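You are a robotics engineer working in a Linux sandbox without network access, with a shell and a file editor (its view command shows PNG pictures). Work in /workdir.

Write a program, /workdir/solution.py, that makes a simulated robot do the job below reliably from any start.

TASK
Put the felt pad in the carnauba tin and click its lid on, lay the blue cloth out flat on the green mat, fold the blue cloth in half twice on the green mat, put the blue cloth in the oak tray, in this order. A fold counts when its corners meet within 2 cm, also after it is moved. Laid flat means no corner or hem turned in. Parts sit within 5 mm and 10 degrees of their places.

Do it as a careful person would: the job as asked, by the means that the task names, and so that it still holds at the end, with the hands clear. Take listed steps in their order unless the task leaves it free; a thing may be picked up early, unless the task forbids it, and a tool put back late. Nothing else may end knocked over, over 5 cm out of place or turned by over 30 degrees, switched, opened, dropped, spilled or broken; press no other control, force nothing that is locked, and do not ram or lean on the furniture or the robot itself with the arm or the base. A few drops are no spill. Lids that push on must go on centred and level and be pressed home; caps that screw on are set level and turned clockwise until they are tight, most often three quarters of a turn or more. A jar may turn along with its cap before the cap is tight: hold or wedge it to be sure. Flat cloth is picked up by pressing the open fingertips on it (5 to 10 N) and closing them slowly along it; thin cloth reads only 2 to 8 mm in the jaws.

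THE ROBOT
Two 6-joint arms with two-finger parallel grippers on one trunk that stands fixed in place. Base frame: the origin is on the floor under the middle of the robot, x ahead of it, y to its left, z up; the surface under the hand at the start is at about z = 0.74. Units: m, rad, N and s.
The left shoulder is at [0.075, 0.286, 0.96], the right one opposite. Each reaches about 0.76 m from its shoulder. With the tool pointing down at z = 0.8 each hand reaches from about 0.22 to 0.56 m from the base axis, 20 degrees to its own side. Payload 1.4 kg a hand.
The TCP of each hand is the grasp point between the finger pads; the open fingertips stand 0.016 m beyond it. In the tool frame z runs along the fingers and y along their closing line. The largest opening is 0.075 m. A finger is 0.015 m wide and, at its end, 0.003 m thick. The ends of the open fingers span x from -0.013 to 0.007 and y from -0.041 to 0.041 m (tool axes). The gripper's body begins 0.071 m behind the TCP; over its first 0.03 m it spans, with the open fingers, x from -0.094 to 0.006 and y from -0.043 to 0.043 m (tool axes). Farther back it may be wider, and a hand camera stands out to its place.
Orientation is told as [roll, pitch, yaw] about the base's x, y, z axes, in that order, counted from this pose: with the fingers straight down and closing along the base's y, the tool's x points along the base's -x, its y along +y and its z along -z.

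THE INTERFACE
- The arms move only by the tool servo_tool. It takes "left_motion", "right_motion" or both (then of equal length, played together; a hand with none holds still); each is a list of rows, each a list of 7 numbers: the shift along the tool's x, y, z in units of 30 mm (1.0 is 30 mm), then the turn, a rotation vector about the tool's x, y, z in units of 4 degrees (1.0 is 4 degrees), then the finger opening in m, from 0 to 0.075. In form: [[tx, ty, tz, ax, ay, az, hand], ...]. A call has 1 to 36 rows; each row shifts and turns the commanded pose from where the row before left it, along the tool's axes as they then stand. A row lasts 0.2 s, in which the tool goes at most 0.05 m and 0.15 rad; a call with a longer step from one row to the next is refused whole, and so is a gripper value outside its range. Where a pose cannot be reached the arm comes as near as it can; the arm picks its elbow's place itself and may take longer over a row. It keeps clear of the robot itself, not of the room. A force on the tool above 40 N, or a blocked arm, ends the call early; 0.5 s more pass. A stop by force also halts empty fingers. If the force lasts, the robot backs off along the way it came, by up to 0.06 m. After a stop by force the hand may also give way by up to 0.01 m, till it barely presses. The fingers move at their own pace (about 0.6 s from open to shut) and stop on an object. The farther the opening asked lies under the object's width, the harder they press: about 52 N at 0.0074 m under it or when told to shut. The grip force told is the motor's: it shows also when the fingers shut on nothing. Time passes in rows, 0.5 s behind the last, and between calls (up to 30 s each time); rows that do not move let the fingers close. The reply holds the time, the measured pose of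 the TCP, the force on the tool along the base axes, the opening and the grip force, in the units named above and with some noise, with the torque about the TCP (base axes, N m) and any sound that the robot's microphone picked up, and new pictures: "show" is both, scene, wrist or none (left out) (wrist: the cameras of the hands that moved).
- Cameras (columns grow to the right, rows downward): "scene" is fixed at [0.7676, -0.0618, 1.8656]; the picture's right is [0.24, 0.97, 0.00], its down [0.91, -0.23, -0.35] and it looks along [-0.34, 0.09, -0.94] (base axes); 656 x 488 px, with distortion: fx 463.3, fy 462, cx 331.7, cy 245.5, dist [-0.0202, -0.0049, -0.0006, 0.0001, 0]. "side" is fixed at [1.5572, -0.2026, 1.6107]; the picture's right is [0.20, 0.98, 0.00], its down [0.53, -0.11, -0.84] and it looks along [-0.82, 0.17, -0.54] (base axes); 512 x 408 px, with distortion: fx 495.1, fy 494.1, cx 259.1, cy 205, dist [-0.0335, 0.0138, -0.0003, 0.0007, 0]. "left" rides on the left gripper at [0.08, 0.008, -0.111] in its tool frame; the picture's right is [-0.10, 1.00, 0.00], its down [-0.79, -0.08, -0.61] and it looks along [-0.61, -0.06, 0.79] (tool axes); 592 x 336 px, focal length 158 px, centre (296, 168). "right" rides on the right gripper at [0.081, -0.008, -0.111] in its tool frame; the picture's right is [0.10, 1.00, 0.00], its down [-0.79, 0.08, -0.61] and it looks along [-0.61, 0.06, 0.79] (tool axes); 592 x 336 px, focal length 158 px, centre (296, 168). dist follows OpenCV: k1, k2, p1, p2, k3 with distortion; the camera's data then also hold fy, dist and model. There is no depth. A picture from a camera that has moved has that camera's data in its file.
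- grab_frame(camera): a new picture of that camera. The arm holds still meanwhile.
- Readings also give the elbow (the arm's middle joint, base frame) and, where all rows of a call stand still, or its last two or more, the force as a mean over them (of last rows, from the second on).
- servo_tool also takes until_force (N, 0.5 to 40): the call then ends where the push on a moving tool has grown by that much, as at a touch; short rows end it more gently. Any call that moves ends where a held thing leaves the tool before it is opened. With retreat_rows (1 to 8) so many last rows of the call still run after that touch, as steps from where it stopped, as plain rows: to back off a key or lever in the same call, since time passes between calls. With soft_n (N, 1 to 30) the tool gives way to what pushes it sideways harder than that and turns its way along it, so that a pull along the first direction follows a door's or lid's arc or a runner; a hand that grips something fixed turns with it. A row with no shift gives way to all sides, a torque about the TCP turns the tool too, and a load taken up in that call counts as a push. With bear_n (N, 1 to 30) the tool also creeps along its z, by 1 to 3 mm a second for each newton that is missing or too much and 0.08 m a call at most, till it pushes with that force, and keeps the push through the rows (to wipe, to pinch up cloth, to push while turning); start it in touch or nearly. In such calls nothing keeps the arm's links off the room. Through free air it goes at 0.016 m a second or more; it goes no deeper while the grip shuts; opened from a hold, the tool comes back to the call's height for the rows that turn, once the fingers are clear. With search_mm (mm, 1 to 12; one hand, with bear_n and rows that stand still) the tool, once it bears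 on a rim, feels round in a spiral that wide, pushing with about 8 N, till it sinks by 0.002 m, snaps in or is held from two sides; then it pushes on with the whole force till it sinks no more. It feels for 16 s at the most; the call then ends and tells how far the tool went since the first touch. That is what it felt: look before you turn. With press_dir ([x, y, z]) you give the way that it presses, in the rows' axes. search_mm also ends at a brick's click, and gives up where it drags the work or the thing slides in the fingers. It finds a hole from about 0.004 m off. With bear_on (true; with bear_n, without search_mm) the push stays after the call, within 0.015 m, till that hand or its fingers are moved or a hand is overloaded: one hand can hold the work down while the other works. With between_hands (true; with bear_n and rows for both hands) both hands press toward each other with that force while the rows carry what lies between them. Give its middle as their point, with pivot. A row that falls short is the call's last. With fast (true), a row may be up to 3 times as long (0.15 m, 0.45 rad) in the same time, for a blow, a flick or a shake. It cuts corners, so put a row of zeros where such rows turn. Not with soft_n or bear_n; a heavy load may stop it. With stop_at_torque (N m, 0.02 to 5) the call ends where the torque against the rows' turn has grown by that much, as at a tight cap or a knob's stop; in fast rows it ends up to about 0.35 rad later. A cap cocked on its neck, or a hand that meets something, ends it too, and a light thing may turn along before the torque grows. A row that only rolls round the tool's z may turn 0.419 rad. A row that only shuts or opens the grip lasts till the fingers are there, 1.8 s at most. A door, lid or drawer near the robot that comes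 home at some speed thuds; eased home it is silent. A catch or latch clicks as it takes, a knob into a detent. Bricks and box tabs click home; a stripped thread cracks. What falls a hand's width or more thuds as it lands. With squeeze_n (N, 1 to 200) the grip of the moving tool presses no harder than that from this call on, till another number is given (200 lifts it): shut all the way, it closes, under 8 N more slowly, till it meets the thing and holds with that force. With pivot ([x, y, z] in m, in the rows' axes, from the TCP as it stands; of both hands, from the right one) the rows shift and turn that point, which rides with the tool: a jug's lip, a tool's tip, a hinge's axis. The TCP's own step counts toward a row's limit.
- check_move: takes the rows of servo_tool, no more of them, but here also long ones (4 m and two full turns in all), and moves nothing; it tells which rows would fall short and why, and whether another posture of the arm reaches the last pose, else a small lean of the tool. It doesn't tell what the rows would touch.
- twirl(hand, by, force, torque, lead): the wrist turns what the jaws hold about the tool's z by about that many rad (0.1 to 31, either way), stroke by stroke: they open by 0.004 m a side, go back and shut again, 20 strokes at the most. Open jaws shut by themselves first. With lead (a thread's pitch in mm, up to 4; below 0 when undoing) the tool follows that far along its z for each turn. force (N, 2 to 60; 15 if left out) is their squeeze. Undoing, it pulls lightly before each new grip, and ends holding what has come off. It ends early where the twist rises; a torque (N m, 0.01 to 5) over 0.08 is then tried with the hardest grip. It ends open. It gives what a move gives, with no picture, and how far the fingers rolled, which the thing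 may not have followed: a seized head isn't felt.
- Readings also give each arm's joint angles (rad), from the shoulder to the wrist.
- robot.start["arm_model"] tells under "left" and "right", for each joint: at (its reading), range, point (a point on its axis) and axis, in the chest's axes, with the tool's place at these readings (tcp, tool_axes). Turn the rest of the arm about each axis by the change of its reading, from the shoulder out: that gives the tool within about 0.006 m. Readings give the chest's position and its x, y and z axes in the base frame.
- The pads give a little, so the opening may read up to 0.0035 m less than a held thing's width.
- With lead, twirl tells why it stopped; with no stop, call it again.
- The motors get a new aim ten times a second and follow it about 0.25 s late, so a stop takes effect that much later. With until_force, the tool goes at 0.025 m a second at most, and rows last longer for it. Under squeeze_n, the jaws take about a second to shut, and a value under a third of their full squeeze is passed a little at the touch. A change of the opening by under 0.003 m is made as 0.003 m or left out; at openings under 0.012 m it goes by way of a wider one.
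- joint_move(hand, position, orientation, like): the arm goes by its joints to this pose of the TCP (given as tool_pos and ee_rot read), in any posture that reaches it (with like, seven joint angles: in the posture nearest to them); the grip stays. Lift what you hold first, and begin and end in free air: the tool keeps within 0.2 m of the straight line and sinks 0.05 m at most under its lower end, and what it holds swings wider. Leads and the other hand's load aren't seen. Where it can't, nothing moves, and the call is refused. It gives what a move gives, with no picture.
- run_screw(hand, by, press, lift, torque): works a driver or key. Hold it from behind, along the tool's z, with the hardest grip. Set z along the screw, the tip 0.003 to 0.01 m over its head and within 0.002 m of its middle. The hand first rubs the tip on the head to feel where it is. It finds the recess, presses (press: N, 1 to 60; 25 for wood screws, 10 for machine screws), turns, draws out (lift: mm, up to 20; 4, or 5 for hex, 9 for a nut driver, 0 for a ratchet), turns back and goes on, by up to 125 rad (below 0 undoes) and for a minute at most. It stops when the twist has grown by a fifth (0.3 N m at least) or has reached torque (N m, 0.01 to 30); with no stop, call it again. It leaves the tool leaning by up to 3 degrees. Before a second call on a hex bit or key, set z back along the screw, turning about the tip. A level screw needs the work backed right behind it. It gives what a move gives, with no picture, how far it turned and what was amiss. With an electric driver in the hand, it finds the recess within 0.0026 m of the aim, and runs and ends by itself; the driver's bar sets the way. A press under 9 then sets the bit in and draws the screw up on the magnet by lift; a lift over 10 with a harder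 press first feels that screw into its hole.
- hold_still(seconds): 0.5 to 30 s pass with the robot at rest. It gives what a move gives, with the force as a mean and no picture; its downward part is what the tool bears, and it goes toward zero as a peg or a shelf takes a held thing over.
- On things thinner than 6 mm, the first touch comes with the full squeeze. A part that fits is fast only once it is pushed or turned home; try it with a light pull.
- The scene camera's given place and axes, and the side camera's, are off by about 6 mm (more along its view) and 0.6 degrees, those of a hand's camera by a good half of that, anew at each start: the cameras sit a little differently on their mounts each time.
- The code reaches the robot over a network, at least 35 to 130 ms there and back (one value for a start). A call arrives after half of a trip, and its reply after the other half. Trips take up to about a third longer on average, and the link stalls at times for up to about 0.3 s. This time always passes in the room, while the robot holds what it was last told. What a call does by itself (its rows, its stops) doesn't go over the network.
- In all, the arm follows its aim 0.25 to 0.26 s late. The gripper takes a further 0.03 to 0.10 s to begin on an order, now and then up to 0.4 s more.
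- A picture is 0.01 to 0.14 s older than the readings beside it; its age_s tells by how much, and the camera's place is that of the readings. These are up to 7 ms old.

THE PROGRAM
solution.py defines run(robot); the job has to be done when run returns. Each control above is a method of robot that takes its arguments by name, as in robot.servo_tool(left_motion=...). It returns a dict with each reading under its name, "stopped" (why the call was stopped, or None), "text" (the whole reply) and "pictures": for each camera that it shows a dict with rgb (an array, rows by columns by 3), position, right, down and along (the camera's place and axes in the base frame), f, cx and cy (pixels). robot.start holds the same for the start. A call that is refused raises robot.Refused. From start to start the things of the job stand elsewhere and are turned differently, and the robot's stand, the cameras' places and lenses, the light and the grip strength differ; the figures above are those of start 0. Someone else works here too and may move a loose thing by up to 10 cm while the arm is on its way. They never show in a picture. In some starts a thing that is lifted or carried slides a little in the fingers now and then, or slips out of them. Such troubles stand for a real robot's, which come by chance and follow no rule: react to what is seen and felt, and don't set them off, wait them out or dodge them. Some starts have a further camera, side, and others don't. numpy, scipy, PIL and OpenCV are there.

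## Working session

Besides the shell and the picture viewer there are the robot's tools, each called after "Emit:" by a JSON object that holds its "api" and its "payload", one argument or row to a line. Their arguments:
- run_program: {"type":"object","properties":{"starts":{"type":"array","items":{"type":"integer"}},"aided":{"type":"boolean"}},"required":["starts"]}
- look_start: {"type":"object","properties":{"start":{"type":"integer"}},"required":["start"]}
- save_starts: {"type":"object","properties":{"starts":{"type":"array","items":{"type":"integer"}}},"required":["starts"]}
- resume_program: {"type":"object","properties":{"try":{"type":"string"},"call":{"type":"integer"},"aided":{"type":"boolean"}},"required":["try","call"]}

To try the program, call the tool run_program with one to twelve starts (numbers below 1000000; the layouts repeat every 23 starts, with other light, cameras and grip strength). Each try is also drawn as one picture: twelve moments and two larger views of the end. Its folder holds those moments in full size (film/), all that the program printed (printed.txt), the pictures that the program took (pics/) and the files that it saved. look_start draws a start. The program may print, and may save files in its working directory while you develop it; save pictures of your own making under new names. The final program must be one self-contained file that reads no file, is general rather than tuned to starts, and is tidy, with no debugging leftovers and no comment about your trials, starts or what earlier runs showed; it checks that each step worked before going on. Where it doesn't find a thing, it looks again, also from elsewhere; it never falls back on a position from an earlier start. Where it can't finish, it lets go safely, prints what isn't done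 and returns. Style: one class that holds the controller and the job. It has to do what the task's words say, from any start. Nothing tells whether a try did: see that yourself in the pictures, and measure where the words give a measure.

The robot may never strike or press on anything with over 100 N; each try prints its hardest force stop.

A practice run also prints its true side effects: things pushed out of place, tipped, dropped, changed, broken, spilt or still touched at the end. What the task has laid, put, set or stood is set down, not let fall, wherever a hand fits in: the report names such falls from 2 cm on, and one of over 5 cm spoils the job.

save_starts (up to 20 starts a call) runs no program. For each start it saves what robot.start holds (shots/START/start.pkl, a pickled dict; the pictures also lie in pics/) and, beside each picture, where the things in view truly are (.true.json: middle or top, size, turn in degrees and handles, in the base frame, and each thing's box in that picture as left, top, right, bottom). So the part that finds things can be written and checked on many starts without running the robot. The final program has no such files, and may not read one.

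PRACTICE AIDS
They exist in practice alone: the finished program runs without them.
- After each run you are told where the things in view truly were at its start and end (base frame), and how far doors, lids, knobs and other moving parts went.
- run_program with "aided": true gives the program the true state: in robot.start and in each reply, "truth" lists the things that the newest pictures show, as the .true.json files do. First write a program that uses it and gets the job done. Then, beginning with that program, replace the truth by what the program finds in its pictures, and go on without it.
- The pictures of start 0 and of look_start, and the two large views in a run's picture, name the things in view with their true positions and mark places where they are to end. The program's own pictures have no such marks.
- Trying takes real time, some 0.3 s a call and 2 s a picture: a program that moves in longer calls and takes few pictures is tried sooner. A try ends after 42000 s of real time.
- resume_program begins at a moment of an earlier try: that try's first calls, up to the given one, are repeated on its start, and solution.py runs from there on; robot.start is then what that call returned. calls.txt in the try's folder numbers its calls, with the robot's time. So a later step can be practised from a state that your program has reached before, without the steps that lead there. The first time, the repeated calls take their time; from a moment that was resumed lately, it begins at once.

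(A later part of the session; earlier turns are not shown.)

```bash
cd /workdir && sed -n 420,540p src/70_cloth.py; cat src/90_tail.py; cat src/50_ctrl.py
```

```text
        for more in (0.0, 0.005, 0.01):
            grip = self.grip_at("right", tip, DEEP_INSET + more, 0.0)
            if grip is None or not self.hover({"right": grip}, OPEN):
                break
            self.rake({"right": grip}, 5, 0.014)
            self.go("right", shifted(grip, 0.001 * UP))
            self.tighten(["right"], 10)
            if self.width("right") > 0.003:
                return grip
            self.go("right", None, opening=0.05)
        raise RuntimeError("the corner of the folded cloth could not be taken")

    def pat_down(self, grip):
        """Lets go of the open corner and strokes the ridge flat that the pinch has left."""
        inward = self.leading().inward
        self.go("right", None, opening=0.05)
        place = self.tip("right")[:2] - (DEEP_INSET - 0.01) * inward
        pat = self.nearest_to("right", placed(grip, at_height(place, level_at(self.tray, place) + 0.008)))
        inside = shifted(pat, at_height(0.06 * inward, 0.004))
        self.go("right", shifted(self.aimed("right"), 0.045 * UP))
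        self.go("right", shifted(inside, 0.035 * UP), opening=0.008, rows=3)
        self.go("right", inside, pat, pushing("right", pat, -3 * UP), speed=0.06, rows=2)
        self.go("right", shifted(pat, 0.04 * UP))
        self.see_square(bearing(-self.square.tip.inward))

    def line_up(self):
        """Slides and turns the folded cloth, a little at a time, until it points at the tray's corner."""
        way = self.tray[2] + self.entry
        start = self.tray[:2] + RUN_UP * heading(way)
        for _ in range(5):
            middle, opening = self.square.corners.mean(axis=0), bearing(-self.square.tip.inward)
            angle = wrapped(way - bearing(self.leading().inward))
            if abs(angle) < 0.12 and length(middle - start) < 0.024:
                break
            goal = start if abs(angle) < 1.15 else (middle + start) / 2
            angle = np.clip(angle, -1.15, 1.15)
            self.steer([middle, [goal[0], max(middle[1], goal[1])], goal], angle)
            self.see_square(opening + 0.6 * angle)

    # ------------------------------------------------------------ the job

    def fold_twice(self, corners):
        self.halve(corners)
        outline = self.see_cloth()
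        if misshape(outline, (CLOTH / 2, CLOTH)) > 0.011:
            raise RuntimeError("the first fold is crooked")
        self.swivel(four_corners(outline)[0], [self.spot[0], np.clip(0, self.mat[1] - 0.1, self.mat[1] + 0.1)])
        outline = self.see_cloth()
        if misshape(outline, (CLOTH, CLOTH / 2)) > 0.011:
            raise RuntimeError("the halved cloth would not turn")
        self.fold_over(four_corners(outline)[0])
        self.check_square()

    def stow_cloth(self):
        """Draws the folded cloth by its open corner over a corner of the tray and down into the well."""
        self.see_tray(self.tray[:2])
        back = heading(self.tray[2] + self.entry)
        for _ in range(3):
            if beyond_tray(self.tray, self.square.corners).min() > 0:
                self.line_up()
            grip = self.gather()
            to_go = (grip[:2, 3] - self.tray[:2]) @ back
            way = [(to_go - 0.01, 0.06)] + [step for step in STOWING if step[0] < to_go]
            self.carry([{"right": placed(grip, at_height(self.tray[:2] + far * back, TABLE + height))}
                        for far, height in way], 0.08)
            self.pat_down(grip)
            if abs(into_frame(self.tray, self.square.corners)).max() < TRAY_OUTER:
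                return self.check_square()
        raise RuntimeError("the cloth would not go into the tray")

    def put_cloth_away(self):
        """Lays the cloth flat, folds it and stows it, from the beginning again where a step goes wrong."""
        self.see_tray(self.tray[:2])
        self.slide_tray(self.plan_bench())
        for rounds_left in range(11, -1, -1):
            try:
                self.fold_twice(self.flatten())
                return self.stow_cloth()
            except (RuntimeError, self.robot.Refused):
                if not rounds_left:
                    raise
                self.free_hands()

    def free_hands(self):
        held = [hand for hand in SIDE if self.squeeze(hand) > 1.5]
        if held and self.mat is not None:
            self.set_down(*held, opening=OPEN)

    def survey(self):
        self.calibrate()
        self.spot = np.clip([0.44, 0], self.mat[:2] - 0.035, self.mat[:2] + 0.03)
        self.see_tray(self.mat[:2] - [0, 0.33])
        self.home = self.tray

    def tidy_up(self):
        """Lets go of what is still held, slides the tray back to where it stood and takes the hands away."""
        self.free_hands()
        if self.home is not None:
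            self.see_tray(self.tray[:2])
            self.slide_tray(self.home)
        self.park()

    def run(self):
        steps = [(self.survey, "finding the things"), (self.put_pad_in_tin, "pad into the tin"),
                 (self.put_lid_on, "lid on the tin"), (self.put_cloth_away, "cloth flat, folded twice and in the tray")]
        for todo in (steps, [(self.tidy_up, "tray back in its place, hands clear")]):
            try:
                while todo:
                    todo[0][0]()
                    todo.pop(0)
            except (RuntimeError, self.robot.Refused) as trouble:
                print(f"Stopped: {trouble}. Not done: {'; '.join(name for _, name in todo)}.")


def run(robot):
    Job(robot).run()
# ---------------------------------------------------------------- controller and job

class Job:
    """Drives both arms and does the job. A step that cannot be finished raises RuntimeError."""

    def __init__(self, robot):
        self.robot = robot
        self.clicked = False
        self.note(robot.start)
        self.aim = dict(self.read)
        self.grips = {}
        self.mount = {}
        self.opening = {hand: OPEN for hand in SIDE}
        self.errors = {hand: USUAL_ERRORS.copy() for hand in SIDE}
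        self.scene_error = np.zeros(6)
        self.tint = {}
        self.gripper = {}
        self.scene = self.mat = self.spot = self.tray = self.home = self.entry = self.tin = self.square = None

    # ------------------------------------------------------------ moving

    def note(self, reply):
        self.reading, self.read = reply, {}
        self.clicked |= any(sound in str(reply.get("heard")) for sound in ("snap", "click"))
        for hand in SIDE:
            axes = Rotation.from_euler("xyz", reply[hand + "_ee_rot"]).as_matrix() @ FINGERS_DOWN
            self.read[hand] = pose_of(reply[hand + "_tool_pos"] + TIP_BEYOND_TCP * axes[:, 2], axes)

    def corrected(self, hand, read):
        return true_pose(hand, arm_joints(hand, read), self.errors[hand])

    def as_read(self, hand, pose):
        """What the arm reads when the hand is truly at this pose."""
        read = pose
        for _ in range(3):
            joints = arm_joints(hand, read)
            read = arm_pose(hand, joints) @ np.linalg.inv(true_pose(hand, joints, self.errors[hand])) @ pose
        return read

    def pose(self, hand):
        return self.corrected(hand, self.read[hand])

    def aimed(self, hand):
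        return self.corrected(hand, self.aim[hand])

    def tip(self, hand):
        return self.pose(hand)[:3, 3]

    def width(self, hand):
        return self.reading[hand + "_gripper_width"]

    def squeeze(self, hand):
        return self.reading[hand + "_grasp_force"]

    def can_reach(self, hand, pose):
        return has_room(pose) and reaches(hand, self.as_read(hand, pose))

    def reaching(self, hand, point, lean=0.1, yaw=None):
        """A pose with level fingertips that leans as near to the given angle as the arm allows, or None."""
        yaw = outward(hand, point) if yaw is None else yaw
        poses = (leaning(point, yaw, lean + more) for more in TILTS)
        return next((pose for pose in poses if self.can_reach(hand, pose)), None)

    def nearest_to(self, hand, pose):
        """The pose in reach that comes nearest to this one: tilted if need be, else drawn in."""
        inward = at_height(unit([0.4, 0.3 * SIDE[hand]] - pose[:2, 3]), 0.1)
        for back, tilt in product(np.arange(0, 0.3, 0.01), TILTS):
            near = tilted(shifted(pose, back * inward), outward(hand, pose[:3, 3]), tilt)
            roll = SIDE[hand] * arm_joints(hand, near)[5]
            near = near @ nudge([0, 0, 0, 0, 0, roll - np.clip(roll, -1.8, 1.8)])
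            if reaches(hand, near) and self.can_reach(hand, near):
                return near
        raise RuntimeError("a place lies out of reach")

    def play(self, tracks, **options):
        """Sends each hand's list of (pose as read, opening); tells whether it ran to its end.

        A call also ends where cloth merely shifts in the fingers: then the rest is played.
        """
        while all(tracks.values()):
            motions = {hand + "_motion": [] for hand in tracks}
            for hand, track in tracks.items():
                for pose, opening in track[:MOST_ROWS]:
                    motions[hand + "_motion"].append(row_between(self.aim[hand], pose, opening))
                    self.aim[hand], self.opening[hand] = pose, opening
            self.note(self.robot.servo_tool(**motions, **options))
            shift = re.search(r"row (\d+).*left the tool", self.reading["stopped"] or "")
            tracks = {hand: track[int(shift[1]) - 1 if shift else MOST_ROWS:] for hand, track in tracks.items()}
            if self.reading["stopped"] or "out of reach" in self.reading["text"]:
                for hand in SIDE:
                    self.aim_here(hand)
                if not shift:
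                    return False
                count = max(rows_between(self.aim[hand], track[0][0], 0.15) for hand, track in tracks.items())
                tracks = {hand: [(blend(self.aim[hand], track[0][0], row / count), track[0][1])
                                 for row in range(1, count)] + track for hand, track in tracks.items()}
        return True

    def aim_here(self, hand):
        """Makes the hand's present pose its aim, which is unknown after a call that ended early."""
        self.aim[hand] = self.read[hand]
        with suppress(self.robot.Refused):
            self.note(self.robot.joint_move(hand=hand, position=self.reading[hand + "_tool_pos"],
                                            orientation=self.reading[hand + "_ee_rot"],
                                            like=self.reading[hand + "_joint angles"]))

    def move(self, ways, speed=0.22, opening=None, rows=1, rest=0, calm=False, **options):
        """Moves hands together, each straight through its list of poses (None: stay).

        The fingers go to the opening over the first stretch; a stretch has at least so many rows.
        """
        tracks = {hand: [] for hand in ways}
        now = {hand: (self.aim[hand], self.opening[hand]) for hand in ways}
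        for stretch in zip(*ways.values()):
            goals = {hand: now[hand][0] if pose is None else within_limits(hand, self.as_read(hand, pose))
                     for hand, pose in zip(ways, stretch)}
            count = max(rows, *(rows_between(now[hand][0], goal, speed) for hand, goal in goals.items()))
            for hand, goal in goals.items():
                pose, gap = now[hand]
                change = 0 if opening is None else opening - gap
                tracks[hand] += [(blend(pose, goal, row / count), gap + change * row / count)
                                 for row in range(1, count + 1)]
                now[hand] = tracks[hand][-1]
        if calm:
            tracks = {hand: calmed([(self.aim[hand], self.opening[hand])] + track) for hand, track in tracks.items()}
        return self.play({hand: track + track[-1:] * rest for hand, track in tracks.items()}, **options)

    def go(self, hand, *poses, **options):
        return self.move({hand: poses}, **options)

    def settle(self, goals, within=0.0015, tries=3):
        """Works off what friction leaves between free hands and goals near them."""
        for _ in range(tries):
            misses = {hand: goal[:3, 3] - self.tip(hand) for hand, goal in goals.items()}
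            misses = {hand: miss for hand, miss in misses.items() if within < length(miss) < 0.03}
            if not misses:
                return
            self.play({hand: [(shifted(self.aim[hand], 0.85 * miss), self.opening[hand])] * 2
                       for hand, miss in misses.items()})

    def travel(self, goals, height=TABLE + 0.11, **options):
        """Takes hands to their goals, crossing the bench at no less than this height."""
        ways = {}
        for hand, goal in goals.items():
            start = self.aimed(hand)
            joints = np.linspace(arm_joints(hand, start), arm_joints(hand, goal), 4)
            way = [start] + [arm_pose(hand, between) for between in joints[1:-1]] + [goal]
            ways[hand] = [shifted(pose, UP * max(0, height - pose[2, 3])) for pose in way] + [goal]
        return self.move(ways, **options)

    def park(self, *hands):
        """Opens the hands and swings them out to the sides, clear of the scene camera's view."""
        goals = {hand: self.reaching(hand, [0.18, 0.55 * SIDE[hand], 0.98]) for hand in hands or SIDE}
        goals = {hand: goal for hand, goal in goals.items() if length(goal[:3, 3] - self.tip(hand)) > 0.03}
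        if goals and not self.travel(goals, opening=OPEN):
            for hand, goal in 2 * list(goals.items()):
                self.go(hand, shifted(self.pose(hand), 0.08 * unit(self.tip(hand) - self.tip(OTHER[hand])) * [1, 1, 0]))
                self.travel({hand: goal}, opening=OPEN)

    # ------------------------------------------------------------ looking

    def look(self, camera):
        picture = self.robot.grab_frame(camera=camera)["pictures"][camera]
        rgb = np.asarray(picture["rgb"], np.float32)
        dist = picture.get("dist")
        view = {"rgb": rgb, "grey": rgb.mean(axis=2), "pose": camera_pose(picture),
                "focal": np.array([picture["f"], picture.get("fy") or picture["f"]]),
                "centre": np.array([picture["cx"], picture["cy"]]),
                "dist": np.zeros(5) if dist is None else np.array(dist, float),
                "blind": self.gripper.get(camera, np.zeros(rgb.shape[:2], bool))}
        if camera in SIDE:
            mount = self.mount.setdefault(camera, np.linalg.inv(self.read[camera]) @ view["pose"])
            self.read[camera] = view["pose"] @ np.linalg.inv(mount)  # a hand may creep on after a call
            view["joints"] = arm_joints(camera, self.read[camera])
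            view["pose"] = self.pose(camera) @ mount @ nudge(self.errors[camera][16:])
        else:
            view["pose"] = view["pose"] @ nudge(self.scene_error)
        if self.tint.get(camera) is None:
            self.tint[camera] = mat_tint(view, self.mat)
        tint = self.tint[camera]
        view["colour"] = chroma(rgb) - ((-0.15, -0.22) if tint is None else tint)
        view["blue"] = view["colour"][..., 1] - view["colour"][..., 0]
        return view

    def calibrate(self):
        """Finds the mat, then fits the scene camera and both arms to its edges."""
        for hand in SIDE:
            self.look(hand)
        self.park()
        for _ in range(3):
            self.tint.clear()
            view = self.look("scene")
            self.mat = find_mat(view)
            if self.mat is not None:
                break
        else:
            raise RuntimeError("the green mat was not found")
        self.fit_scene_camera(view)
        views = {hand: [] for hand in SIDE}
        for ahead, aside, height, twist, lean in ((-0.08, 0.32, 0.15, -0.7, 0.0), (0.1, 0.22, 0.16, -0.3, 0.3),
                                                  (0.0, 0.15, 0.2, 0.8, 0.2), (-0.1, 0.15, 0.16, 0.2, -0.1),
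                                                  (-0.1, 0.2, 0.13, -0.1, 0.6)):
            goals = {}
            for hand, side in SIDE.items():
                point = at_height(from_frame(self.mat, [ahead, aside * side]), TABLE + height)
                goals[hand] = self.nearest_to(hand, leaning(point, outward(hand, point) + twist * side, lean))
            self.travel(goals, rest=1)
            for hand in SIDE:
                views[hand].append(self.look(hand))
        for hand in SIDE:
            self.fit_arm(hand, views[hand])

    def fit_scene_camera(self, view):
        rays = sight_lines(view, mat_edge(view))
        spread = np.array([0.006, 0.006, 0.012, 0.01, 0.01, 0.01])

        def misfit(error):
            pixels = off_mat_edge(view["pose"] @ nudge(error * spread), rays, self.mat) * view["focal"][0]
            return np.r_[2 * pixels, error]

        self.scene_error = spread * least_squares(misfit, np.zeros(6), loss="soft_l1").x

    def fit_arm(self, hand, views):
        mount = self.mount[hand]
        self.gripper[hand], tips = gripper_shape(views, project({**views[0], "pose": mount}, OPEN_TIPS))
        sightings = [(view["joints"], sight_lines(view, mat_edge(view))) for view in views]

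        def misfit(scaled, tolerance):
            errors = USUAL_ERRORS + ERROR_SPREAD * scaled
            camera = mount @ nudge(errors[16:])
            pixels = views[0]["focal"][0] * np.concatenate(
                [off_mat_edge(true_pose(hand, joints, errors) @ camera, rays, self.mat)
                 for joints, rays in sightings])
            off_tips = project({**views[0], "pose": camera}, OPEN_TIPS) - tips
            return np.r_[scaled, 3 * off_tips.ravel(), 0.6 * tolerance * np.arctan(pixels / tolerance)]

        scaled = np.zeros(len(USUAL_ERRORS))
        for tolerance in (15, 4, 1.5):
            fit = least_squares(misfit, scaled, args=(tolerance,), ftol=1e-3, max_nfev=15)
            scaled = fit.x
        self.errors[hand] = USUAL_ERRORS + ERROR_SPREAD * scaled
        return np.median(abs(fit.fun[len(scaled):])) / 0.6
```

```bash
cd /workdir && cat dev/harness.py dev/full.py; cat dev/ed.py; cat solution.py
```

```text
import sys, os, time, pickle, copy, traceback, shutil, re
sys.path[:0]=['/workdir','/workdir/dev']
import job
from job import *
np.set_printoptions(precision=3,suppress=True,linewidth=220)
Square.__new__.__defaults__=(None,)
class Spy:
    def __init__(s,robot): s.r=robot; s.start=robot.start; s.Refused=robot.Refused; s.n=0; s.truth={}; s.take(robot.start); s.job=None; s.states={}; s.t=robot.start.get('time_s',0)
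    def take(s,r):
        for t in r.get('truth') or []: s.truth[t['name']+(' floor' if t['name']=='oak tray' and 'top' in t else '')]=t
    def __getattr__(s,name):
        def f(**kw):
            if s.job: s.states[s.n]={k:(v if k=='gripper' else copy.deepcopy(v)) for k,v in s.job.__dict__.items() if k not in('robot','views','scene')}
            t=time.time(); r=getattr(s.r,name)(**kw); s.n+=1; s.take(r)
            if name in('servo_tool','joint_move'):
                j=s.job; j.note(r); who=[f.name for f in traceback.extract_stack()[:-1] if f.name not in('play','move','go','travel')][-1]
                extra=[l for l in r['text'].split('\n') if 'reach' in l or not re.match(r'(left|right)[_ ]|time_s|chest|stopped in',l)]
                print(f"#{s.n} t{r['time_s']:.0f}+{r['time_s']-s.t:.1f} {who}",*[f"{h[0]}{j.tip(h)} F{np.round(r[h+'_wrist_force']).astype(int)} w{r[h+'_gripper_width']*1000:.1f} g{r[h+'_grasp_force']:.0f}" for h in SIDE if h+'_motion' in kw or kw.get('hand')==h],(r['stopped'] or '')[:175],*extra)
                s.t=r['time_s']
            return r
        return f
class Dev(Job):
    def __init__(s,robot,state=None):
        spy=Spy(robot); s.views=[]
        if state is None: super().__init__(spy)
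        else: s.__dict__.update(state); s.robot=spy
        spy.job=s
    def look(s,camera,tag=None):
        v=super().look(camera); tag=tag or traceback.extract_stack()[-2].name
        name=f'v/{s.robot.n:03d}_{camera}_{tag}.png'; os.makedirs('v',exist_ok=True); cv2.imwrite(name,v['rgb'][:,:,::-1].astype(np.uint8))
        s.views.append(dict({k:x for k,x in v.items() if k not in('rgb','grey','colour','blue')},name=name,n=s.robot.n,camera=camera,tag=tag,tint=s.tint[camera],truth=copy.deepcopy(s.robot.truth),mat=s.mat,tray=s.tray,hands={h:s.pose(h) for h in SIDE},widths={h:s.width(h) for h in SIDE}))
        return v
    def snap(s,tag,*cams):
        for c in cams:
            try: s.look(c,tag)
            except s.robot.Refused: pass
        if 'blue cloth' in s.robot.truth: print('   ',tag,s.corners().round(3).tolist(),s.robot.truth['blue cloth'].get('lies_open'),s.robot.truth['blue cloth']['top_z'])
    def w(s,p): return to_world(s.mat,s.robot.truth,p)
    def corners(s): return s.w(s.robot.truth['blue cloth']['own_corners'])
    def true(s,name): return s.w(s.robot.truth[name]['centre'])
    def fit_arm(s,hand,views):
        t=time.process_time(); r=super().fit_arm(hand,views); print('fit',hand,'px',r,'cpu %.1f'%(time.process_time()-t),((s.errors[hand]-USUAL_ERRORS)/ERROR_SPREAD).round(1)); return r
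def to_world(mat,truth,p):
    p=np.array(p,float); m=truth['green mat']['top']; p[...,:2]=from_frame(mat,p[...,:2]-m[:2]); return p
def start_no(): return int(re.search(r'start(\d+)',os.getcwd()).group(1))
def drive(robot,fn,resume=None,cls=Dev):
    out=sys.stdout; sys.stdout=open('log.txt','w',buffering=1); shutil.copy('/workdir/job.py','job_used.py'); t=time.time()
    j=cls(robot,state_at(*resume) if resume else None); msg=None
    if resume: j.robot.n=resume[1]
    try: msg=fn(j)
    except Exception as e: traceback.print_exc(file=sys.stdout); msg='EXC '+repr(e)
    finally:
        j.robot.states[j.robot.n]={k:v for k,v in j.__dict__.items() if k not in('robot','views','scene')}
        pickle.dump(j.views,open('views.pkl','wb')); pickle.dump(j.robot.states,open('states.pkl','wb')); print('RESULT',msg); sys.stdout=out
    print(msg or '','real %.0f cpu %.0f'%(time.time()-t,time.process_time()))
def views(run,pick=lambda v:True):
    for v in pickle.load(open(f'/workdir/runs/{run}/views.pkl','rb')):
        if not pick(v): continue
        v['rgb']=cv2.imread(f'/workdir/runs/{run}/'+v['name'])[:,:,::-1].astype(np.float32); v['grey']=v['rgb'].mean(2)
        v['colour']=chroma(v['rgb'])-(v['tint'] if v['tint'] is not None else (-.15,-.22)); v['blue']=v['colour'][...,1]-v['colour'][...,0]
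        yield v
def top(v,middle,reach,step=0.001,z=TABLE):
    return np.nan_to_num(sample(v['rgb'],project(v,at_height(grid(middle,reach,step),z))))[:,:,::-1].astype(np.uint8).copy()
def offline(run,n):
    j=Job.__new__(Job); j.__dict__.update(state_at(run,n)); return j
def state_at(run,n):
    S=pickle.load(open(f'/workdir/runs/{run}/states.pkl','rb')); return dict(dict(grips={}),**S[n])|dict(aim=S[n-1]['aim'],opening=S[n-1]['opening'])
from harness import *
def run_no(): return int(os.path.basename(os.getcwd())[:3])
def S(x): return str((np.asarray(x)*1000).round().astype(int).tolist()).replace(' ','')
def inside(*names): return next((f.name for f in traceback.extract_stack() if f.name in names),None)
def faults(v):
    t=v['truth']['blue cloth']
    if t.get('lies_open',0)<.7: return '%d%%'%(100*t.get('lies_open',0))
    o=cloth_outline(v,v['mat']); c,_=four_corners(o); T=to_world(v['mat'],v['truth'],t['own_corners']); s=''
    for i in (0,3,1,2):
        k=length(T[:,:2]-c[i]).argmin(); d=length(T[k,:2]-c[i])*1000
        s+=('.' if d<16 else '%d%s'%(d,'u' if T[k,2]<TABLE+.0016 else 'o'))+('/' if i==3 else '')
    return ('%d(%s)'%(1000*misshape(o,(CLOTH,CLOTH)),s)).replace('(../..)','')
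class TimeUp(BaseException): pass
class Lab(Dev):
    cap=1e9
    def see_cloth(s):
        o=super().see_cloth(); s.before=s.corners(); did=s.__dict__.pop('did',None)
        if did in('f1','sw'): s.half(did,o)
        elif did: s.views[-1]['tag']=did; print('OFF',s.__dict__.pop('who','')+did+faults({**s.views[-1],**s.scene}))
        if s.robot.t>s.cap and inside('flatten'): raise Exception('cap')
        return o
    def plan_lay(s,o,sp,turn):
        p=super().plan_lay(o,sp,turn); s.did='U' if turn else 'a'; return p
    def hang_out(s,*a): s.did='H'; super().hang_out(*a)
    def open_corner(s,*a): s.did='S'; super().open_corner(*a)
    def pull_hem(s,c,h,*a):
        s.did='P'; n=s.robot.n; super().pull_hem(c,h,*a); s.who='FN'[h[0]-2]+'!'*(s.robot.n<n+3)
    def halve(s,*a): super().halve(*a); s.did='f1'
    def pinch(s,tips,*a):
        T=s.before[:,:2]; s.nips=0; r=super().pinch(tips,*a)
        s.who=''.join((lambda d:str(d.argmin()) if d.min()<.038 else '~' if d.min()<.07 else 'x')(length(T-s.grips[h][:2,3])) for h in tips if s.grips.get(h) is not None)+'+'*(s.nips-1)+'!'*(not r)
        if inside('fold_over'): s.mark('nip')
        if inside('halve') and tips:
            t=s.corners(); t=t[np.argsort(-t[:,1])]; print('OFF mid',*[h[0]+S((t[2*i:2*i+2,:2].mean(0)-s.tip(h)[:2])@heading(line_between(s.grips)[1]-np.pi/2)) for i,h in enumerate(SIDE) if h in tips])
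        return r
    def nip(s,*a): s.nips+=1; super().nip(*a)
    def set_down(s,*h,**k):
        if inside('flatten') and not s.holding(*h): s.who=s.__dict__.get('who','')+'?'
        super().set_down(*h,**k)
    def swivel(s,*a): s.did='sw'; super().swivel(*a)
    def order(s): a=s.half0; o=np.lexsort((a[:,2],a[:,0]>a[:,0].mean())); return o[[2,3,1,0]]
    def fold_over(s,*a,**k): s.half0=s.before; super().fold_over(*a,**k)
    def settle(s,g,*a,**k):
        super().settle(g,*a,**k)
        if traceback.extract_stack()[-2].name=='fold_over': s.mark('laid')
    def mark(s,tag):
        s.look(s.open_side,'ar'); s.views[-1]['label']=tag; t=(s.corners()[s.order()]-s.tip(s.open_side))*[1,SIDE[s.open_side],1]
        print('OFF',tag,S(t[2:] if tag=='nip' else t[:2,:2]),*(['w%.1f/%.0f'%(s.width(h)*1000,s.squeeze(h)) for h in SIDE] if tag=='laid' else []))
    def layers(s,tag):
        s.look(s.open_side,'st'); t=s.corners()[s.order()]; print('OFF',tag,S((t[2:]-t[:2].mean(0))*[1,SIDE[s.open_side],1]))
    def stroke_hem(s,st,back,f):
        if not f: s.layers('rel')
        super().stroke_hem(st,back,f)
    def stroke(s,h,*a):
        super().stroke(h,*a)
        if inside('stroke_hem') and h!=s.open_side: s.layers('st')
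    def half(s,tag,o):
        s.views[-1]['tag']=tag; t=s.corners(); D=length(t[:,None]-t)
        pr=sorted([(a,b) if t[a,2]>t[b,2] else (b,a) for a in range(4) for b in range(a) if D[a,b]<.12],key=lambda p:-t[p[0],1])
        print('OFF',tag,'#%d'%s.robot.n,S([t[a]-t[b] for a,b in pr]) if tag=='f1' else '','m'+S(min(misshape(o,(CLOTH/2,CLOTH)),misshape(o,(CLOTH,CLOTH/2)))))
    def see_square(s,a):
        try: super().see_square(a)
        finally: s.views[-1]['tag']='f2'
        _,tip,d,neat=s.square; t=s.corners()[s.order()]; q=np.c_[into_frame(np.r_[t[0,:2],bearing(-tip.inward)-np.pi/4],t)[:,::SIDE[s.open_side]],t[:,2]-t[0,2]]
        if inside('line_up'): return print('OFF li',S(length(t[:,None,:2]-t[:,:2]).max()))
        print('OFF #%d'%s.robot.n,'saw',S(d),'n%.0f'%(100*neat),'s'+S(side_lengths(s.square.corners)[[3,0]]-CLOTH/2),'=%.0f/%.0f'%(length(t[:,None,:2]-t[:,:2]).max()*1000,length(t[:,None]-t).max()*1000),S(q[1:]))
    def gather(s):
        g=super().gather(); print('OFF w%.1f'%(1000*s.width('right'))); return g
    def put_lid_on(s):
        super().put_lid_on(); print('OFF t%d'%s.robot.t,S(s.true('carnauba tin lid')-s.true('carnauba wax tin')))
    def fold_twice(s,c):
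        print('OFF NL #%d t%d'%(s.robot.n,s.robot.t),'z'+S(s.corners()[:,2]-TABLE),s.robot.truth['blue cloth']['lies_open'])
        try: return super().fold_twice(c)
        except RuntimeError as e: print('OFF',e); raise
    def stow_cloth(s):
        print('OFF STOW')
        try: super().stow_cloth(); print('OFF DONE t%d'%s.robot.t)
        except RuntimeError as e: print('OFF',e); raise
class Once(Lab):
    def check_square(s): pass
    def put_cloth_away(s): s.slide_tray(s.plan_bench()); s.fold_twice(s.flatten()); s.stow_cloth()
class Cloth(Once):
    def put_pad_in_tin(s): pass
    def put_lid_on(s): pass
    def tidy_up(s): pass
def sub(f,a,b):
    f='/workdir/src/'+f.replace('.py','')+'.py'; s=open(f).read(); assert s.count(a)==1,(f,a,s.count(a)); open(f,'w').write(s.replace(a,b))
def between(f,a,b,new):
    f='/workdir/src/'+f.replace('.py','')+'.py'; s=open(f).read(); i=s.index(a); k=s.index(b,i+1) if b else len(s); open(f,'w').write(s[:i]+new+s[k:])
import sys; sys.path.insert(0,'/workdir/dev')
from full import *
class X(Lab):
    cap=1250
    open_side='left' if start_no()%2 else 'right'
def run(robot): drive(robot,lambda j: j.run(),cls=X)
```

```bash
cd /workdir && cat src/30_vision.py; cat dev/zp.py dev/gv.py dev/of.py
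```

```text
# ---------------------------------------------------------------- pictures

def camera_pose(picture):
    axes = np.array([picture["right"], picture["down"], picture["along"]]).T
    return pose_of(picture["position"], Rotation.from_matrix(axes).as_matrix())


def distorted(view, flat):
    k1, k2, p1, p2, k3 = view["dist"]
    x, y = flat[..., 0], flat[..., 1]
    r2 = x * x + y * y
    scale = 1 + r2 * (k1 + r2 * (k2 + r2 * k3))
    return np.stack([x * scale + 2 * p1 * x * y + p2 * (r2 + 2 * x * x),
                     y * scale + 2 * p2 * x * y + p1 * (r2 + 2 * y * y)], axis=-1)


def project(view, points):
    local = carried(np.linalg.inv(view["pose"]), points)
    flat = local[..., :2] / np.maximum(local[..., 2:], 1e-3)
    return (distorted(view, flat) if view["dist"].any() else flat) * view["focal"] + view["centre"]


def sight_lines(view, pixels):
    """Rays through the pixels, in the camera's axes."""
    seen = (np.asarray(pixels, float) - view["centre"]) / view["focal"]
    flat = seen.copy()
    for _ in range(4 if view["dist"].any() else 0):
        flat += seen - distorted(view, flat)
    return at_height(flat, 1.0)


def on_plane(view, pixels, height):
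    rays = sight_lines(view, pixels) @ view["pose"][:3, :3].T
    origin = view["pose"][:3, 3]
    return (origin + rays * (height - origin[2]) / np.minimum(rays[..., 2:], -1e-3))[..., :2]


def sample(image, pixels):
    """The image at a 2-D array of pixel places; NaN outside of it."""
    return cv2.remap(image.astype(np.float32), pixels.astype(np.float32), None, cv2.INTER_LINEAR,
                     borderMode=cv2.BORDER_CONSTANT, borderValue=(np.nan,) * 4)


def grid(middle, reach, step):
    """A square of places on the table; its rows run with x, its columns with y."""
    line = np.arange(-reach, reach + step / 2, step)
    return np.stack(np.meshgrid(line, line, indexing="ij"), axis=-1) + np.asarray(middle)[:2]


def pixel_grid(view):
    return np.moveaxis(np.indices(view["rgb"].shape[:2])[::-1], 0, -1)


def chroma(rgb):
    """Logarithms of red and of blue against green."""
    logs = np.log(cv2.GaussianBlur(rgb, (0, 0), 0.7) + 6)
    return logs[..., ::2] - logs[..., 1:2]


def disc(radius):
    return cv2.getStructuringElement(cv2.MORPH_ELLIPSE, (2 * int(radius) + 1,) * 2)


def morph(mask, operation, radius):
    return cv2.morphologyEx(mask.astype(np.uint8), operation, disc(radius)) > 0


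def largest_patch(mask):
    labels, count = ndimage.label(mask)
    return labels == 1 + np.bincount(labels.ravel())[1:].argmax() if count else mask


def outlines(mask):
    found = cv2.findContours(mask.astype(np.uint8), cv2.RETR_EXTERNAL, cv2.CHAIN_APPROX_NONE)[0]
    return [line[:, 0].astype(float) for line in sorted(found, key=len, reverse=True)]


def over_bench(view):
    places = on_plane(view, pixel_grid(view), TABLE)
    return (abs(places[..., 0] - 0.52) < 0.36) & (abs(places[..., 1] + 0.08) < 0.55)


def mat_tint(view, mat):
    """The mat's colour in this camera, found as what is greener than the bench; None if unseen."""
    colours, light, bench = chroma(view["rgb"]), view["rgb"].min(axis=2), over_bench(view)
    if bench.sum() < 2000:
        return None
    white = np.median(colours[bench & (light >= np.percentile(light[bench], 85))], axis=0)
    green = bench & (colours < white - 0.05).all(axis=2) & (light > 40)
    if mat is not None:
        green &= abs(into_frame(mat, on_plane(view, pixel_grid(view), TABLE))).max(axis=2) < MAT / 2
    return np.median(colours[green], axis=0) if green.sum() > 2500 else None


def mat_edge(view):
    """Pixels, to a fraction, where the mat borders on the bare bench."""
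    green = (length(view["colour"]) < 0.09) & over_bench(view) & (view["grey"] > 40)
    steps = np.arange(-4, 4.01, 0.25)
    found = [np.empty((0, 2))]
    for line in outlines(morph(green, cv2.MORPH_OPEN, 2)):
        if len(line) < 60:
            break
        normal = unit(np.roll(line, -4, axis=0) - np.roll(line, 4, axis=0))[:, ::-1] * [-1, 1]
        across = line[:, None] + steps[:, None] * normal[:, None]
        grey, beyond = sample(view["grey"], across), sample(view["colour"], across)[:, -3]
        dark, bright = grey[:, :5].mean(axis=1), grey[:, -6:].mean(axis=1)
        good = (bright > 1.2 * dark) & (beyond > 0.03).all(axis=1) & np.isfinite(grey).all(axis=1)
        rise = (grey[good] - dark[good, None]) / (bright - dark)[good, None]
        offset = steps[-1] + 0.125 - 0.25 * np.clip(2 * rise - 0.5, 0, 1).sum(axis=1)
        found.append(line[good] + offset[:, None] * normal[good])
    found = np.concatenate(found)
    return found[::max(1, len(found) // 70)]


def off_mat_edge(pose, rays, mat):
    """By what angle each ray of a camera passes the nearest edge of the mat."""
    corners = carried(np.linalg.inv(pose), at_height(rectangle(mat, MAT), TABLE))
    normals = np.cross(corners, np.roll(corners, -1, axis=0))
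    misses = rays @ (normals / length(normals[:, :2])[:, None]).T
    return misses[np.arange(len(rays)), abs(misses).argmin(axis=1)]


def find_mat(view):
    """The mat's frame; None unless enough of its edge shows."""
    edge = on_plane(view, mat_edge(view), TABLE)
    if len(edge) < 40:
        return None
    bounds = np.percentile(edge, [4, 96], axis=0)

    def misfit(frame):
        return abs(into_frame(frame, edge)).max(axis=1) - MAT / 2

    fits = [least_squares(misfit, [*middle, yaw], loss="cauchy", f_scale=0.004)
            for middle in (bounds[0] + MAT / 2, bounds[1] - MAT / 2) for yaw in (-0.4, 0, 0.4)]
    best = min(fits, key=lambda fit: fit.cost)
    return np.r_[best.x[:2], wrapped(best.x[2], np.pi / 2)] if np.median(abs(best.fun)) < 0.006 else None


def gripper_shape(views, expected):
    """The open gripper's pixels in its own camera, and those of its two fingertips."""
    ends, levels = [], []
    for view, (column, row) in product(views, expected.astype(int)):
        patch = cv2.resize(view["grey"][row - 18:row + 29, column - 20:column + 21], None, fx=4, fy=4,
                           interpolation=cv2.INTER_CUBIC)
        levels.append((np.percentile(patch[-20:], 10) + np.percentile(patch[:50], 25)) / 2)
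        rows, columns = np.nonzero(largest_patch(patch <= levels[-1]))
        end = np.array([columns[rows < rows.min() + 6].mean() + 0.5, rows.min()])
        ends.append(end / 4 - 0.5 + [column - 20, row - 18])
    grey = np.percentile([view["grey"] for view in views], 70, axis=0)
    body = largest_patch(morph(grey < np.percentile(levels, 70), cv2.MORPH_OPEN, 1))
    return morph(ndimage.binary_fill_holes(body), cv2.MORPH_DILATE, 4), np.median(np.reshape(ends, (-1, 2, 2)), axis=0)

# zoom wrist pictures on the true corners: zp.py regex cols runs(with :n,n)
import sys; sys.path.insert(0,'/workdir/dev')
from harness import *
from mont import montage
L=[];N=[]
for a in sys.argv[3:]:
    r,_,ns=a.partition(':')
    for v in views(r,lambda v:re.fullmatch(sys.argv[1],v['tag']) and v['camera']!='scene' and (not ns or str(v['n']) in ns.split(','))):
        T=to_world(v['mat'],v['truth'],v['truth']['blue cloth']['own_corners']); P=project(v,T); near=length(T-v['pose'][:3,3]); P=P[near<near.min()+.07]
        c=np.clip((P.min(0)+P.max(0))/2,[40,30],[552,306]).astype(int)
        im=cv2.resize(v['rgb'][c[1]-30:c[1]+30,c[0]-40:c[0]+40,::-1].astype(np.uint8),None,fx=4,fy=4,interpolation=cv2.INTER_LANCZOS4)
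        L.append(im); N.append(f"{r.split('start')[1]}:{v['n']} {v.get('label','')}")
montage(L,int(sys.argv[2]),1,labels=N)
# rows of wrist crops + scene close-ups: gv.py regex cols size runs...
import sys; sys.path.insert(0,'/workdir/dev')
from harness import *
from mont import montage
def close(v,S,reach=None):
    c=to_world(v['mat'],v['truth'],v['truth']['blue cloth']['own_corners']) if 'blue cloth' in v['truth'] else []; o=cloth_outline(v,v['mat'])
    if o is None: o=rectangle(v['mat'],.6)
    m=(o.min(0)+o.max(0))/2; r=reach or np.ptp(o,axis=0).max()/2+.02
    im=top(v,m,r,2*r/(S-1))[:S,:S].copy()
    for p in c: cv2.circle(im,tuple(int(x) for x in ((p[:2]-m+r)/(2*r)*S)[::-1]),2,(0,0,255),-1)
    return im
def cell(v,S): return close(v,S) if v['camera']=='scene' else cv2.resize(v['rgb'][60:220,216:376,::-1].astype(np.uint8),(S,S),interpolation=cv2.INTER_CUBIC)
if __name__=='__main__':
    S=int(sys.argv[3]); L=[(cell(v,S),f"{r[:3]}/{r.split('start')[1]}:{v['n']}") for r in sys.argv[4:] for v in views(r,lambda v:re.fullmatch(sys.argv[1],v['tag']))]
    montage([x[0] for x in L],int(sys.argv[2]),1,labels=[x[1] for x in L])
import sys,glob,os
for a in sys.argv[1:]:
  for p in sorted(glob.glob(f'/workdir/runs/{a}' if '_' in a else f'/workdir/runs/{a}_*'),key=lambda p:int(p.split('start')[1])):
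    r=os.path.basename(p); print(r[:3]+'/'+r.split('start')[1],' | '.join(l[4:].strip() for l in open(p+'/log.txt') if l.startswith(('OFF','RESULT EXC','Stopped'))).replace('| NL','\n   '))
```

```bash
cd /workdir && python dev/of.py 174 | sed 's/ | / /g' | grep -v '^174' | sed 's/the corners of the cloth do not meet.*/NOMEET/; s/the cloth is not folded square.*/NOSQ/; s/the first fold is crooked.*/CROOK/' | cut -c1-620
```

```text
    #193 t341 z[1,5,5,5] 1.0 mid l3 r1 f1 #219 [[4,5,3],[-1,5,5]] m4 sw #226  m4 nip [[2,20,10],[0,18,-4]] laid [[61,8],[54,11]] w3.8/18 w3.8/19 rel [[-78,9,20],[-81,2,10]] st [[-90,-1,13],[-92,-2,7]] #268 saw 33 n62 s[3,-7] =77/77 [[-7,4,3],[-36,6,21],[-77,-8,7]] st [[2,6,12],[-65,-32,8]] #284 saw 24 n80 s[4,-4] =80/80 [[-6,4,4],[1,8,11],[-77,-12,9]] NOMEET
    #532 t1048 z[12,1,1,11] 0.95 mid l2 r10 f1 #555 [] m53 CROOK
    #600 t1175 z[12,1,1,11] 0.96 mid l2 r1 f1 #626 [[-4,13,17],[-3,-17,2]] m7 sw #633  m6 nip [[-7,27,9],[-1,33,-7]] laid [[44,11],[59,7]] w3.5/18 w9.3/22 rel [[-19,23,20],[-47,24,15]] st [[-19,20,21],[-48,20,15]] #674 saw 54 n70 s[20,12] =50/52 [[9,-9,1],[-11,15,16],[-35,15,16]] st [[-14,20,15],[-38,22,15]] #690 saw 57 n76 s[22,8] =48/51 [[8,-9,0],[-12,13,16],[-36,12,16]] NOMEET
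    #186 t326 z[1,1,5,1] 0.97 mid l1 r0 f1 #209 [[2,-7,6],[-2,-10,1]] m7 sw #216  m9 nip [[2,10,-4],[0,16,-3]] laid [[56,13],[46,16]] w5.2/5 w10.1/25 rel [[-38,-6,12],[-24,-5,25]] st [[-27,-11,17],[4,-5,10]] #254 saw 13 n88 s[-7,-5] =20/26 [[-9,2,5],[-9,-17,17],[5,-6,10]] STOW li 20 li 20 w4.6 #287 saw 17 n83 s[-9,-16] =15/19 [[0,-1,6],[-5,-8,16],[10,-6,10]] DONE t550
    #181 t310 z[1,2,1,3] 0.97 mid l1 r1 f1 #207 [[0,6,4],[2,5,2]] m5 sw #214  m4 nip [[-7,17,-4],[-4,15,-12]] laid [[50,15],[45,17]] w8.4/19 w5.3/8 rel [[-5,3,11],[-39,3,12]] st [[-5,2,11],[-35,6,12]] #254 saw 23 n84 s[-2,4] =23/26 [[-6,2,3],[-5,4,9],[-22,5,11]] NOMEET
    #517 t1019 z[7,3,5,1] 0.96 mid l0 r7 f1 #543 [[5,3,5],[-8,-5,2]] m9 sw #550  m8 nip [[-10,25,6],[-16,29,-6]] laid [[59,11],[61,3]] w3.8/18 w3.4/14 rel [[-52,26,23],[-58,26,22]] st [[-10,26,4],[-62,19,21]] #592 saw 32 n85 s[16,-2] =65/68 [[1,-11,2],[-6,20,3],[-58,15,22]] NOMEET
    #252 t424 z[10,1,5,2] 0.97 mid l6 r0 f1 #273 [[13,-12,4],[-6,-11,9]] m11 CROOK
    #447 t781 z[3,19,1,2] 0.97 mid l-7 r-2 f1 #470 [] m46 CROOK
    #511 t895 z[7,10,1,3] 0.97 mid l-6 r-3 f1 #536 [] m45 CROOK
    #596 t1046 z[6,11,1,1] 0.97 mid l-5 r-2 f1 #620 [[-13,2,2],[-6,7,12]] m8 sw #627  m8 nip [[-1,9,11],[-1,11,-4]] laid [[50,38],[53,26]] w3.4/15 w10.0/20 rel [[-18,-11,12],[-32,-13,19]] st [[-14,-15,12],[-29,-20,16]] #670 saw 28 n82 s[9,-15] =32/37 [[4,-11,1],[-14,-14,13],[-28,-9,20]] NOMEET
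    #231 t418 z[8,5,5,9] 0.99 mid l1 r0 f1 #257 [[0,-2,12],[-5,-2,7]] m9 sw #264  m8 nip [[-2,10,-2],[-4,18,-5]] laid [[54,14],[53,11]] w7.0/2 w4.5/55 rel [[-13,0,15],[-60,6,10]] st [[-14,1,15],[-60,4,11]] #314 saw 25 n85 s[-5,1] =57/57 [[1,-2,6],[-11,2,18],[-54,10,14]] NOMEET
    #511 t957 z[1,1,2,9] 0.97 mid l2 r1 f1 #534 [[1,2,5],[-2,11,0]] m4 sw #541  m4 nip [[0,14,1],[1,13,4]] laid [[47,7],[58,8]] w3.4/19 w9.5/25 rel [[-43,9,23],[-47,5,24]] st [[-14,11,22],[-24,5,14]] #584 saw 25 n92 s[11,-1] =17/21 [[4,0,-2],[-6,14,11],[-9,5,14]] NOMEET
    #292 t529 z[6,1,19,3] 0.96 mid l-2 r5 f1 #319 [[-10,-3,11],[-9,3,7]] m7 sw #326  m4 nip [[0,-1,8],[-14,16,-4]] laid [[69,4],[66,-3]] w5.0/2 w8.4/17 rel [[-14,4,21],[-29,5,35]] st [[4,7,-3],[-19,8,25]] #367 saw 31 n88 s[5,3] =18/29 [[-2,-6,7],[3,3,0],[-15,1,23]] NOMEET
    #169 t271 z[1,2,5,8] 0.97 mid l2 r0 f1 #194 [[3,-1,3],[-1,-1,2]] m5 sw #201  m5 nip [[0,18,5],[-1,5,6]] laid [[53,9],[55,8]] w4.1/17 w9.4/12 rel [[-12,6,21],[-19,0,15]] st [[-3,10,12],[-21,0,14]] #248 saw 12 n74 s[8,-3] =17/20 [[1,0,3],[-3,10,14],[-16,0,12]] st [[-8,7,13],[-15,-7,11]] #264 saw 11 n76 s[6,-1] =18/20 [[2,0,2],[-2,10,14],[-16,2,12]] STOW li 18 w6.4 NOSQ
    #528 t952 z[1,6,1,1] 0.96 mid l2 r-2 f1 #554 [[2,5,0],[-2,-7,4]] m5 sw #561  m5 nip [[0,20,9],[-8,19,-3]] laid [[52,11],[57,9]] w3.5/13 w4.6/18 rel [[-74,4,11],[-76,6,2]] st [[-81,-8,5],[-77,-6,3]] #608 saw 18 n81 s[5,-1] =46/50 [[5,-2,1],[-31,-10,18],[-40,-7,21]] STOW li 41 li 41 w4.6 #640 saw 17 n82 s[-8,0] =31/39 [[7,0,0],[-5,-7,25],[-21,-13,23]] DONE t1156
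    #187 t316 z[1,3,1,2] 0.99 mid l2 r-3 f1 #210 [[1,1,2],[-3,5,1]] m4 sw #217  m3 nip [[0,16,-2],[-3,14,-10]] laid [[55,11],[50,7]] w8.3/18 w3.6/14 rel [[-9,8,11],[-42,4,19]] st [[-9,7,13],[-38,5,17]] #259 saw 16 n58 s[4,3] =25/29 [[-3,-2,1],[-9,6,10],[-25,3,14]] st [[-9,6,4],[-27,-1,15]] #275 saw 25 n66 s[1,3] =25/29 [[-1,-2,1],[-6,7,7],[-24,6,15]] NOMEET
    #521 t910 z[20,1,1,8] 0.96 mid l-1 r0 f1 #547 [[-6,-10,18],[1,4,0]] m6 sw #554  m8 nip [[7,4,17],[-3,6,11]] laid [[51,16],[55,14]] w12.6/31 w12.2/23 rel [[-32,-11,30],[-51,-9,27]] st [[-19,-14,16],[-48,-4,17]] #597 saw 24 n57 s[-4,4] =46/49 [[4,-3,0],[-14,-17,14],[-40,-16,17]] st [[-14,-15,13],[-36,-22,18]] #614 saw 20 n58 s[-2,2] =44/47 [[2,-3,0],[-15,-14,13],[-39,-16,18]] NOMEET
    #245 t437 z[6,1,1,4] 0.96 mid l0 r5 f1 #271 [[-3,15,1],[-17,-11,2]] m12 CROOK
    #325 t580 z[2,1,5,1] 0.97 mid l0 r3 f1 #350 [[1,-1,3],[16,-2,3]] m6 sw #357  m7 nip [[2,20,4],[-7,0,-16]] laid [[53,12],[50,18]] w3.5/14 w4.3/20 rel [[-65,-1,5],[-64,-17,5]] st [[-67,-8,5],[-62,-21,8]] #399 saw 31 n71 s[4,0] =62/64 [[-4,10,0],[19,-7,3],[-42,-20,18]] st [[25,6,5],[-5,-37,26]] #415 saw 29 n71 s[-3,9] =52/56 [[-3,11,0],[21,-4,5],[-28,-20,26]] NOMEET
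    #547 t999 z[11,1,7,4] 0.95 mid l1 r0 f1 #572 [[-1,4,4],[5,6,2]] m6 sw #579  m6 nip [[2,22,12],[1,15,3]] laid [[47,10],[51,10]] w9.8/21 w3.8/14 rel [[-14,11,21],[-30,3,18]] st [[-7,12,11],[-31,1,16]] #625 saw 19 n80 s[1,13] =27/30 [[4,-1,5],[-1,12,14],[-20,9,19]] STOW li 29 li 29 w6.7 NOSQ
    #184 t299 z[5,1,2,1] 0.96 mid l3 r1 f1 #210 [[-3,8,0],[2,-7,6]] m5 sw #217  m5 nip [[-1,15,6],[-1,16,-4]] laid [[55,10],[46,15]] w3.4/12 w3.9/13 rel [[-5,7,16],[-36,4,18]] st [[-8,7,16],[-36,2,17]] #267 saw 33 n79 s[7,12] =40/44 [[-6,4,1],[-10,10,16],[-38,11,18]] NOMEET
    #618 t1089 z[2,10,1,1] 0.97 mid l2 r-8 f1 #642 [] m51 CROOK
    #685 t1202 z[3,6,1,3] 0.96 mid l-2 r-6 f1 #711 [[-1,-5,1],[4,7,0]] m3 sw #718  m4 nip [[-4,16,-5],[-3,18,-6]] laid [[48,17],[43,17]] w3.9/13 w10.4/16 rel [[-2,-7,18],[-38,-1,15]] st [[-3,-7,18],[-35,1,13]] #762 saw 16 n84 s[2,-2] =20/25 [[-6,3,1],[-2,-4,15],[-20,2,14]] STOW li 22 w6.7 #785 saw 24 n92 s[-19,1] =24/29 [[0,-1,19],[-3,-2,29],[-12,19,15]] NOMEET
    #277 t465 z[3,18,4,4] 0.95 mid l2 r1 f1 #303 [[14,13,3],[0,2,7]] m4 sw #310  m4 nip [[0,14,9],[0,14,-5]] laid [[41,-1],[56,10]] w3.6/14 w4.0/14 rel [[-3,5,17],[-11,7,21]] st [[0,6,15],[-9,11,16]] #351 saw 17 n59 s[-9,-5] =18/22 [[14,12,5],[5,11,18],[-3,15,13]] st [[-4,4,16],[-12,3,11]] #367 saw 10 n63 s[-23,-2] =18/22 [[13,12,4],[5,11,18],[-2,14,12]] NOMEET
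    #559 t987 z[6,1,5,16] 0.96 mid l1 r-7 f1 #583 [] m52 CROOK
    #636 t1128 z[7,1,3,13] 0.95 mid l-5 r-2 f1 #659 [[13,-2,1],[-8,11,20]] m7 sw #666  m8 nip [[-3,-1,23],[-10,18,-13]] laid [[54,8],[53,12]] w3.6/14 w4.0/20 rel [[-4,-7,8],[-62,4,22]] st [[-4,-5,9],[-21,9,18]] #708 saw 11 n58 s[0,-7] =10/21 [[-1,3,0],[-5,-1,10],[-9,3,18]] st [[-2,-3,10],[-10,1,10]] #724 saw 16 n87 s[0,-2] =12/18 [[-2,2,0],[-6,-2,11],[-12,3,14]] STOW li 12 li 12 li 12 li 12 li 12 the corner of the folded cloth could not be taken LT EXC Exception('cap')
```

```bash
cd /workdir && ls runs | awk -F_ '{print $1}' | sort | uniq -c | awk '{printf "%s:%s ", $2,$1}'; echo; ls runs/173_start21; ls dev; for f in runs/*/log.txt; do c=$(grep -c ' swivel ' $f); h=$(awk '/ swivel /{s=1} s&&/ (halve|pinch_middles) /{n++} END{print n+0}' $f); done; ls -d src_old*
```

```text
003:1 004:1 005:6 006:4 007:4 008:4 009:2 010:3 011:4 012:6 013:6 014:8 015:1 016:1 017:8 018:1 019:1 020:1 021:1 022:1 023:1 024:1 025:1 026:1 027:1 028:1 029:1 030:1 031:1 032:1 033:1 034:10 035:1 036:1 037:1 038:1 039:1 040:1 041:1 042:1 043:1 044:1 045:1 046:1 047:1 048:1 049:1 050:1 051:1 052:1 053:1 054:1 055:1 056:1 057:1 058:1 059:1 060:1 061:1 062:1 063:1 064:12 065:12 066:10 067:3 068:12 069:12 070:1 071:1 072:1 073:1 074:1 075:1 076:1 077:1 078:1 079:1 080:1 081:1 082:1 083:1 084:1 085:1 086:1 087:1 088:1 089:1 090:1 091:1 092:1 093:1 094:1 095:1 096:1 097:1 098:12 099:1 100:1 101:1 102:1 103:1 104:1 105:1 106:1 107:1 108:1 109:1 110:1 111:1 112:1 113:1 114:1 115:1 116:1 117:1 118:1 119:1 120:1 121:1 122:1 123:1 124:1 125:1 126:1 127:1 128:1 129:1 130:1 131:1 132:1 133:1 134:1 135:1 136:1 137:1 138:1 139:1 140:1 141:1 142:1 143:1 144:1 145:1 146:1 147:1 148:1 149:1 150:1 151:1 152:1 153:1 154:1 155:1 156:1 157:12 158:1 159:1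 160:1 161:1 162:1 163:1 164:1 165:1 166:1 167:12 168:1 169:1 170:1 171:1 172:1 173:1 174:12 
calls.txt
film
film.png
job_used.py
log.txt
pics
printed.txt
solution.py
states.pkl
v
views.pkl
__pycache__
a.py
al.py
arch.py
av.py
bar.py
batch_full.py
cal.pkl
cal.py
cal2.py
cal3.py
cal4.py
cal5.py
cf.py
cl.py
col.py
cv.py
e.py
ed.py
ex.py
f1v.py
fl.py
fold1.py
fold2.py
fr.py
full.py
fv.py
fv2.py
ga.py
gv.py
harness.py
kin.py
kn.py
kp.py
kp2.py
lay.py
lf.py
li.py
lib.py
lip.py
ls.py
mont.py
of.py
ov.py
par.py
pe.py
pick.py
probe.pkl
pv.py
pw.py
reach2.py
rv.py
sc.py
sh.py
show.sh
sp.py
spr.py
sq.py
squares.pkl
st.py
sv.py
t.py
t1.py
ten.py
tips.py
tk.py
tl.py
tp.py
wg.py
wv.py
zc.py
zp.py
zt.py
zz.py
src_old_064
src_old_067
src_old_068
src_old_093
src_old_101
src_old_147
src_old_157
src_old_167
```

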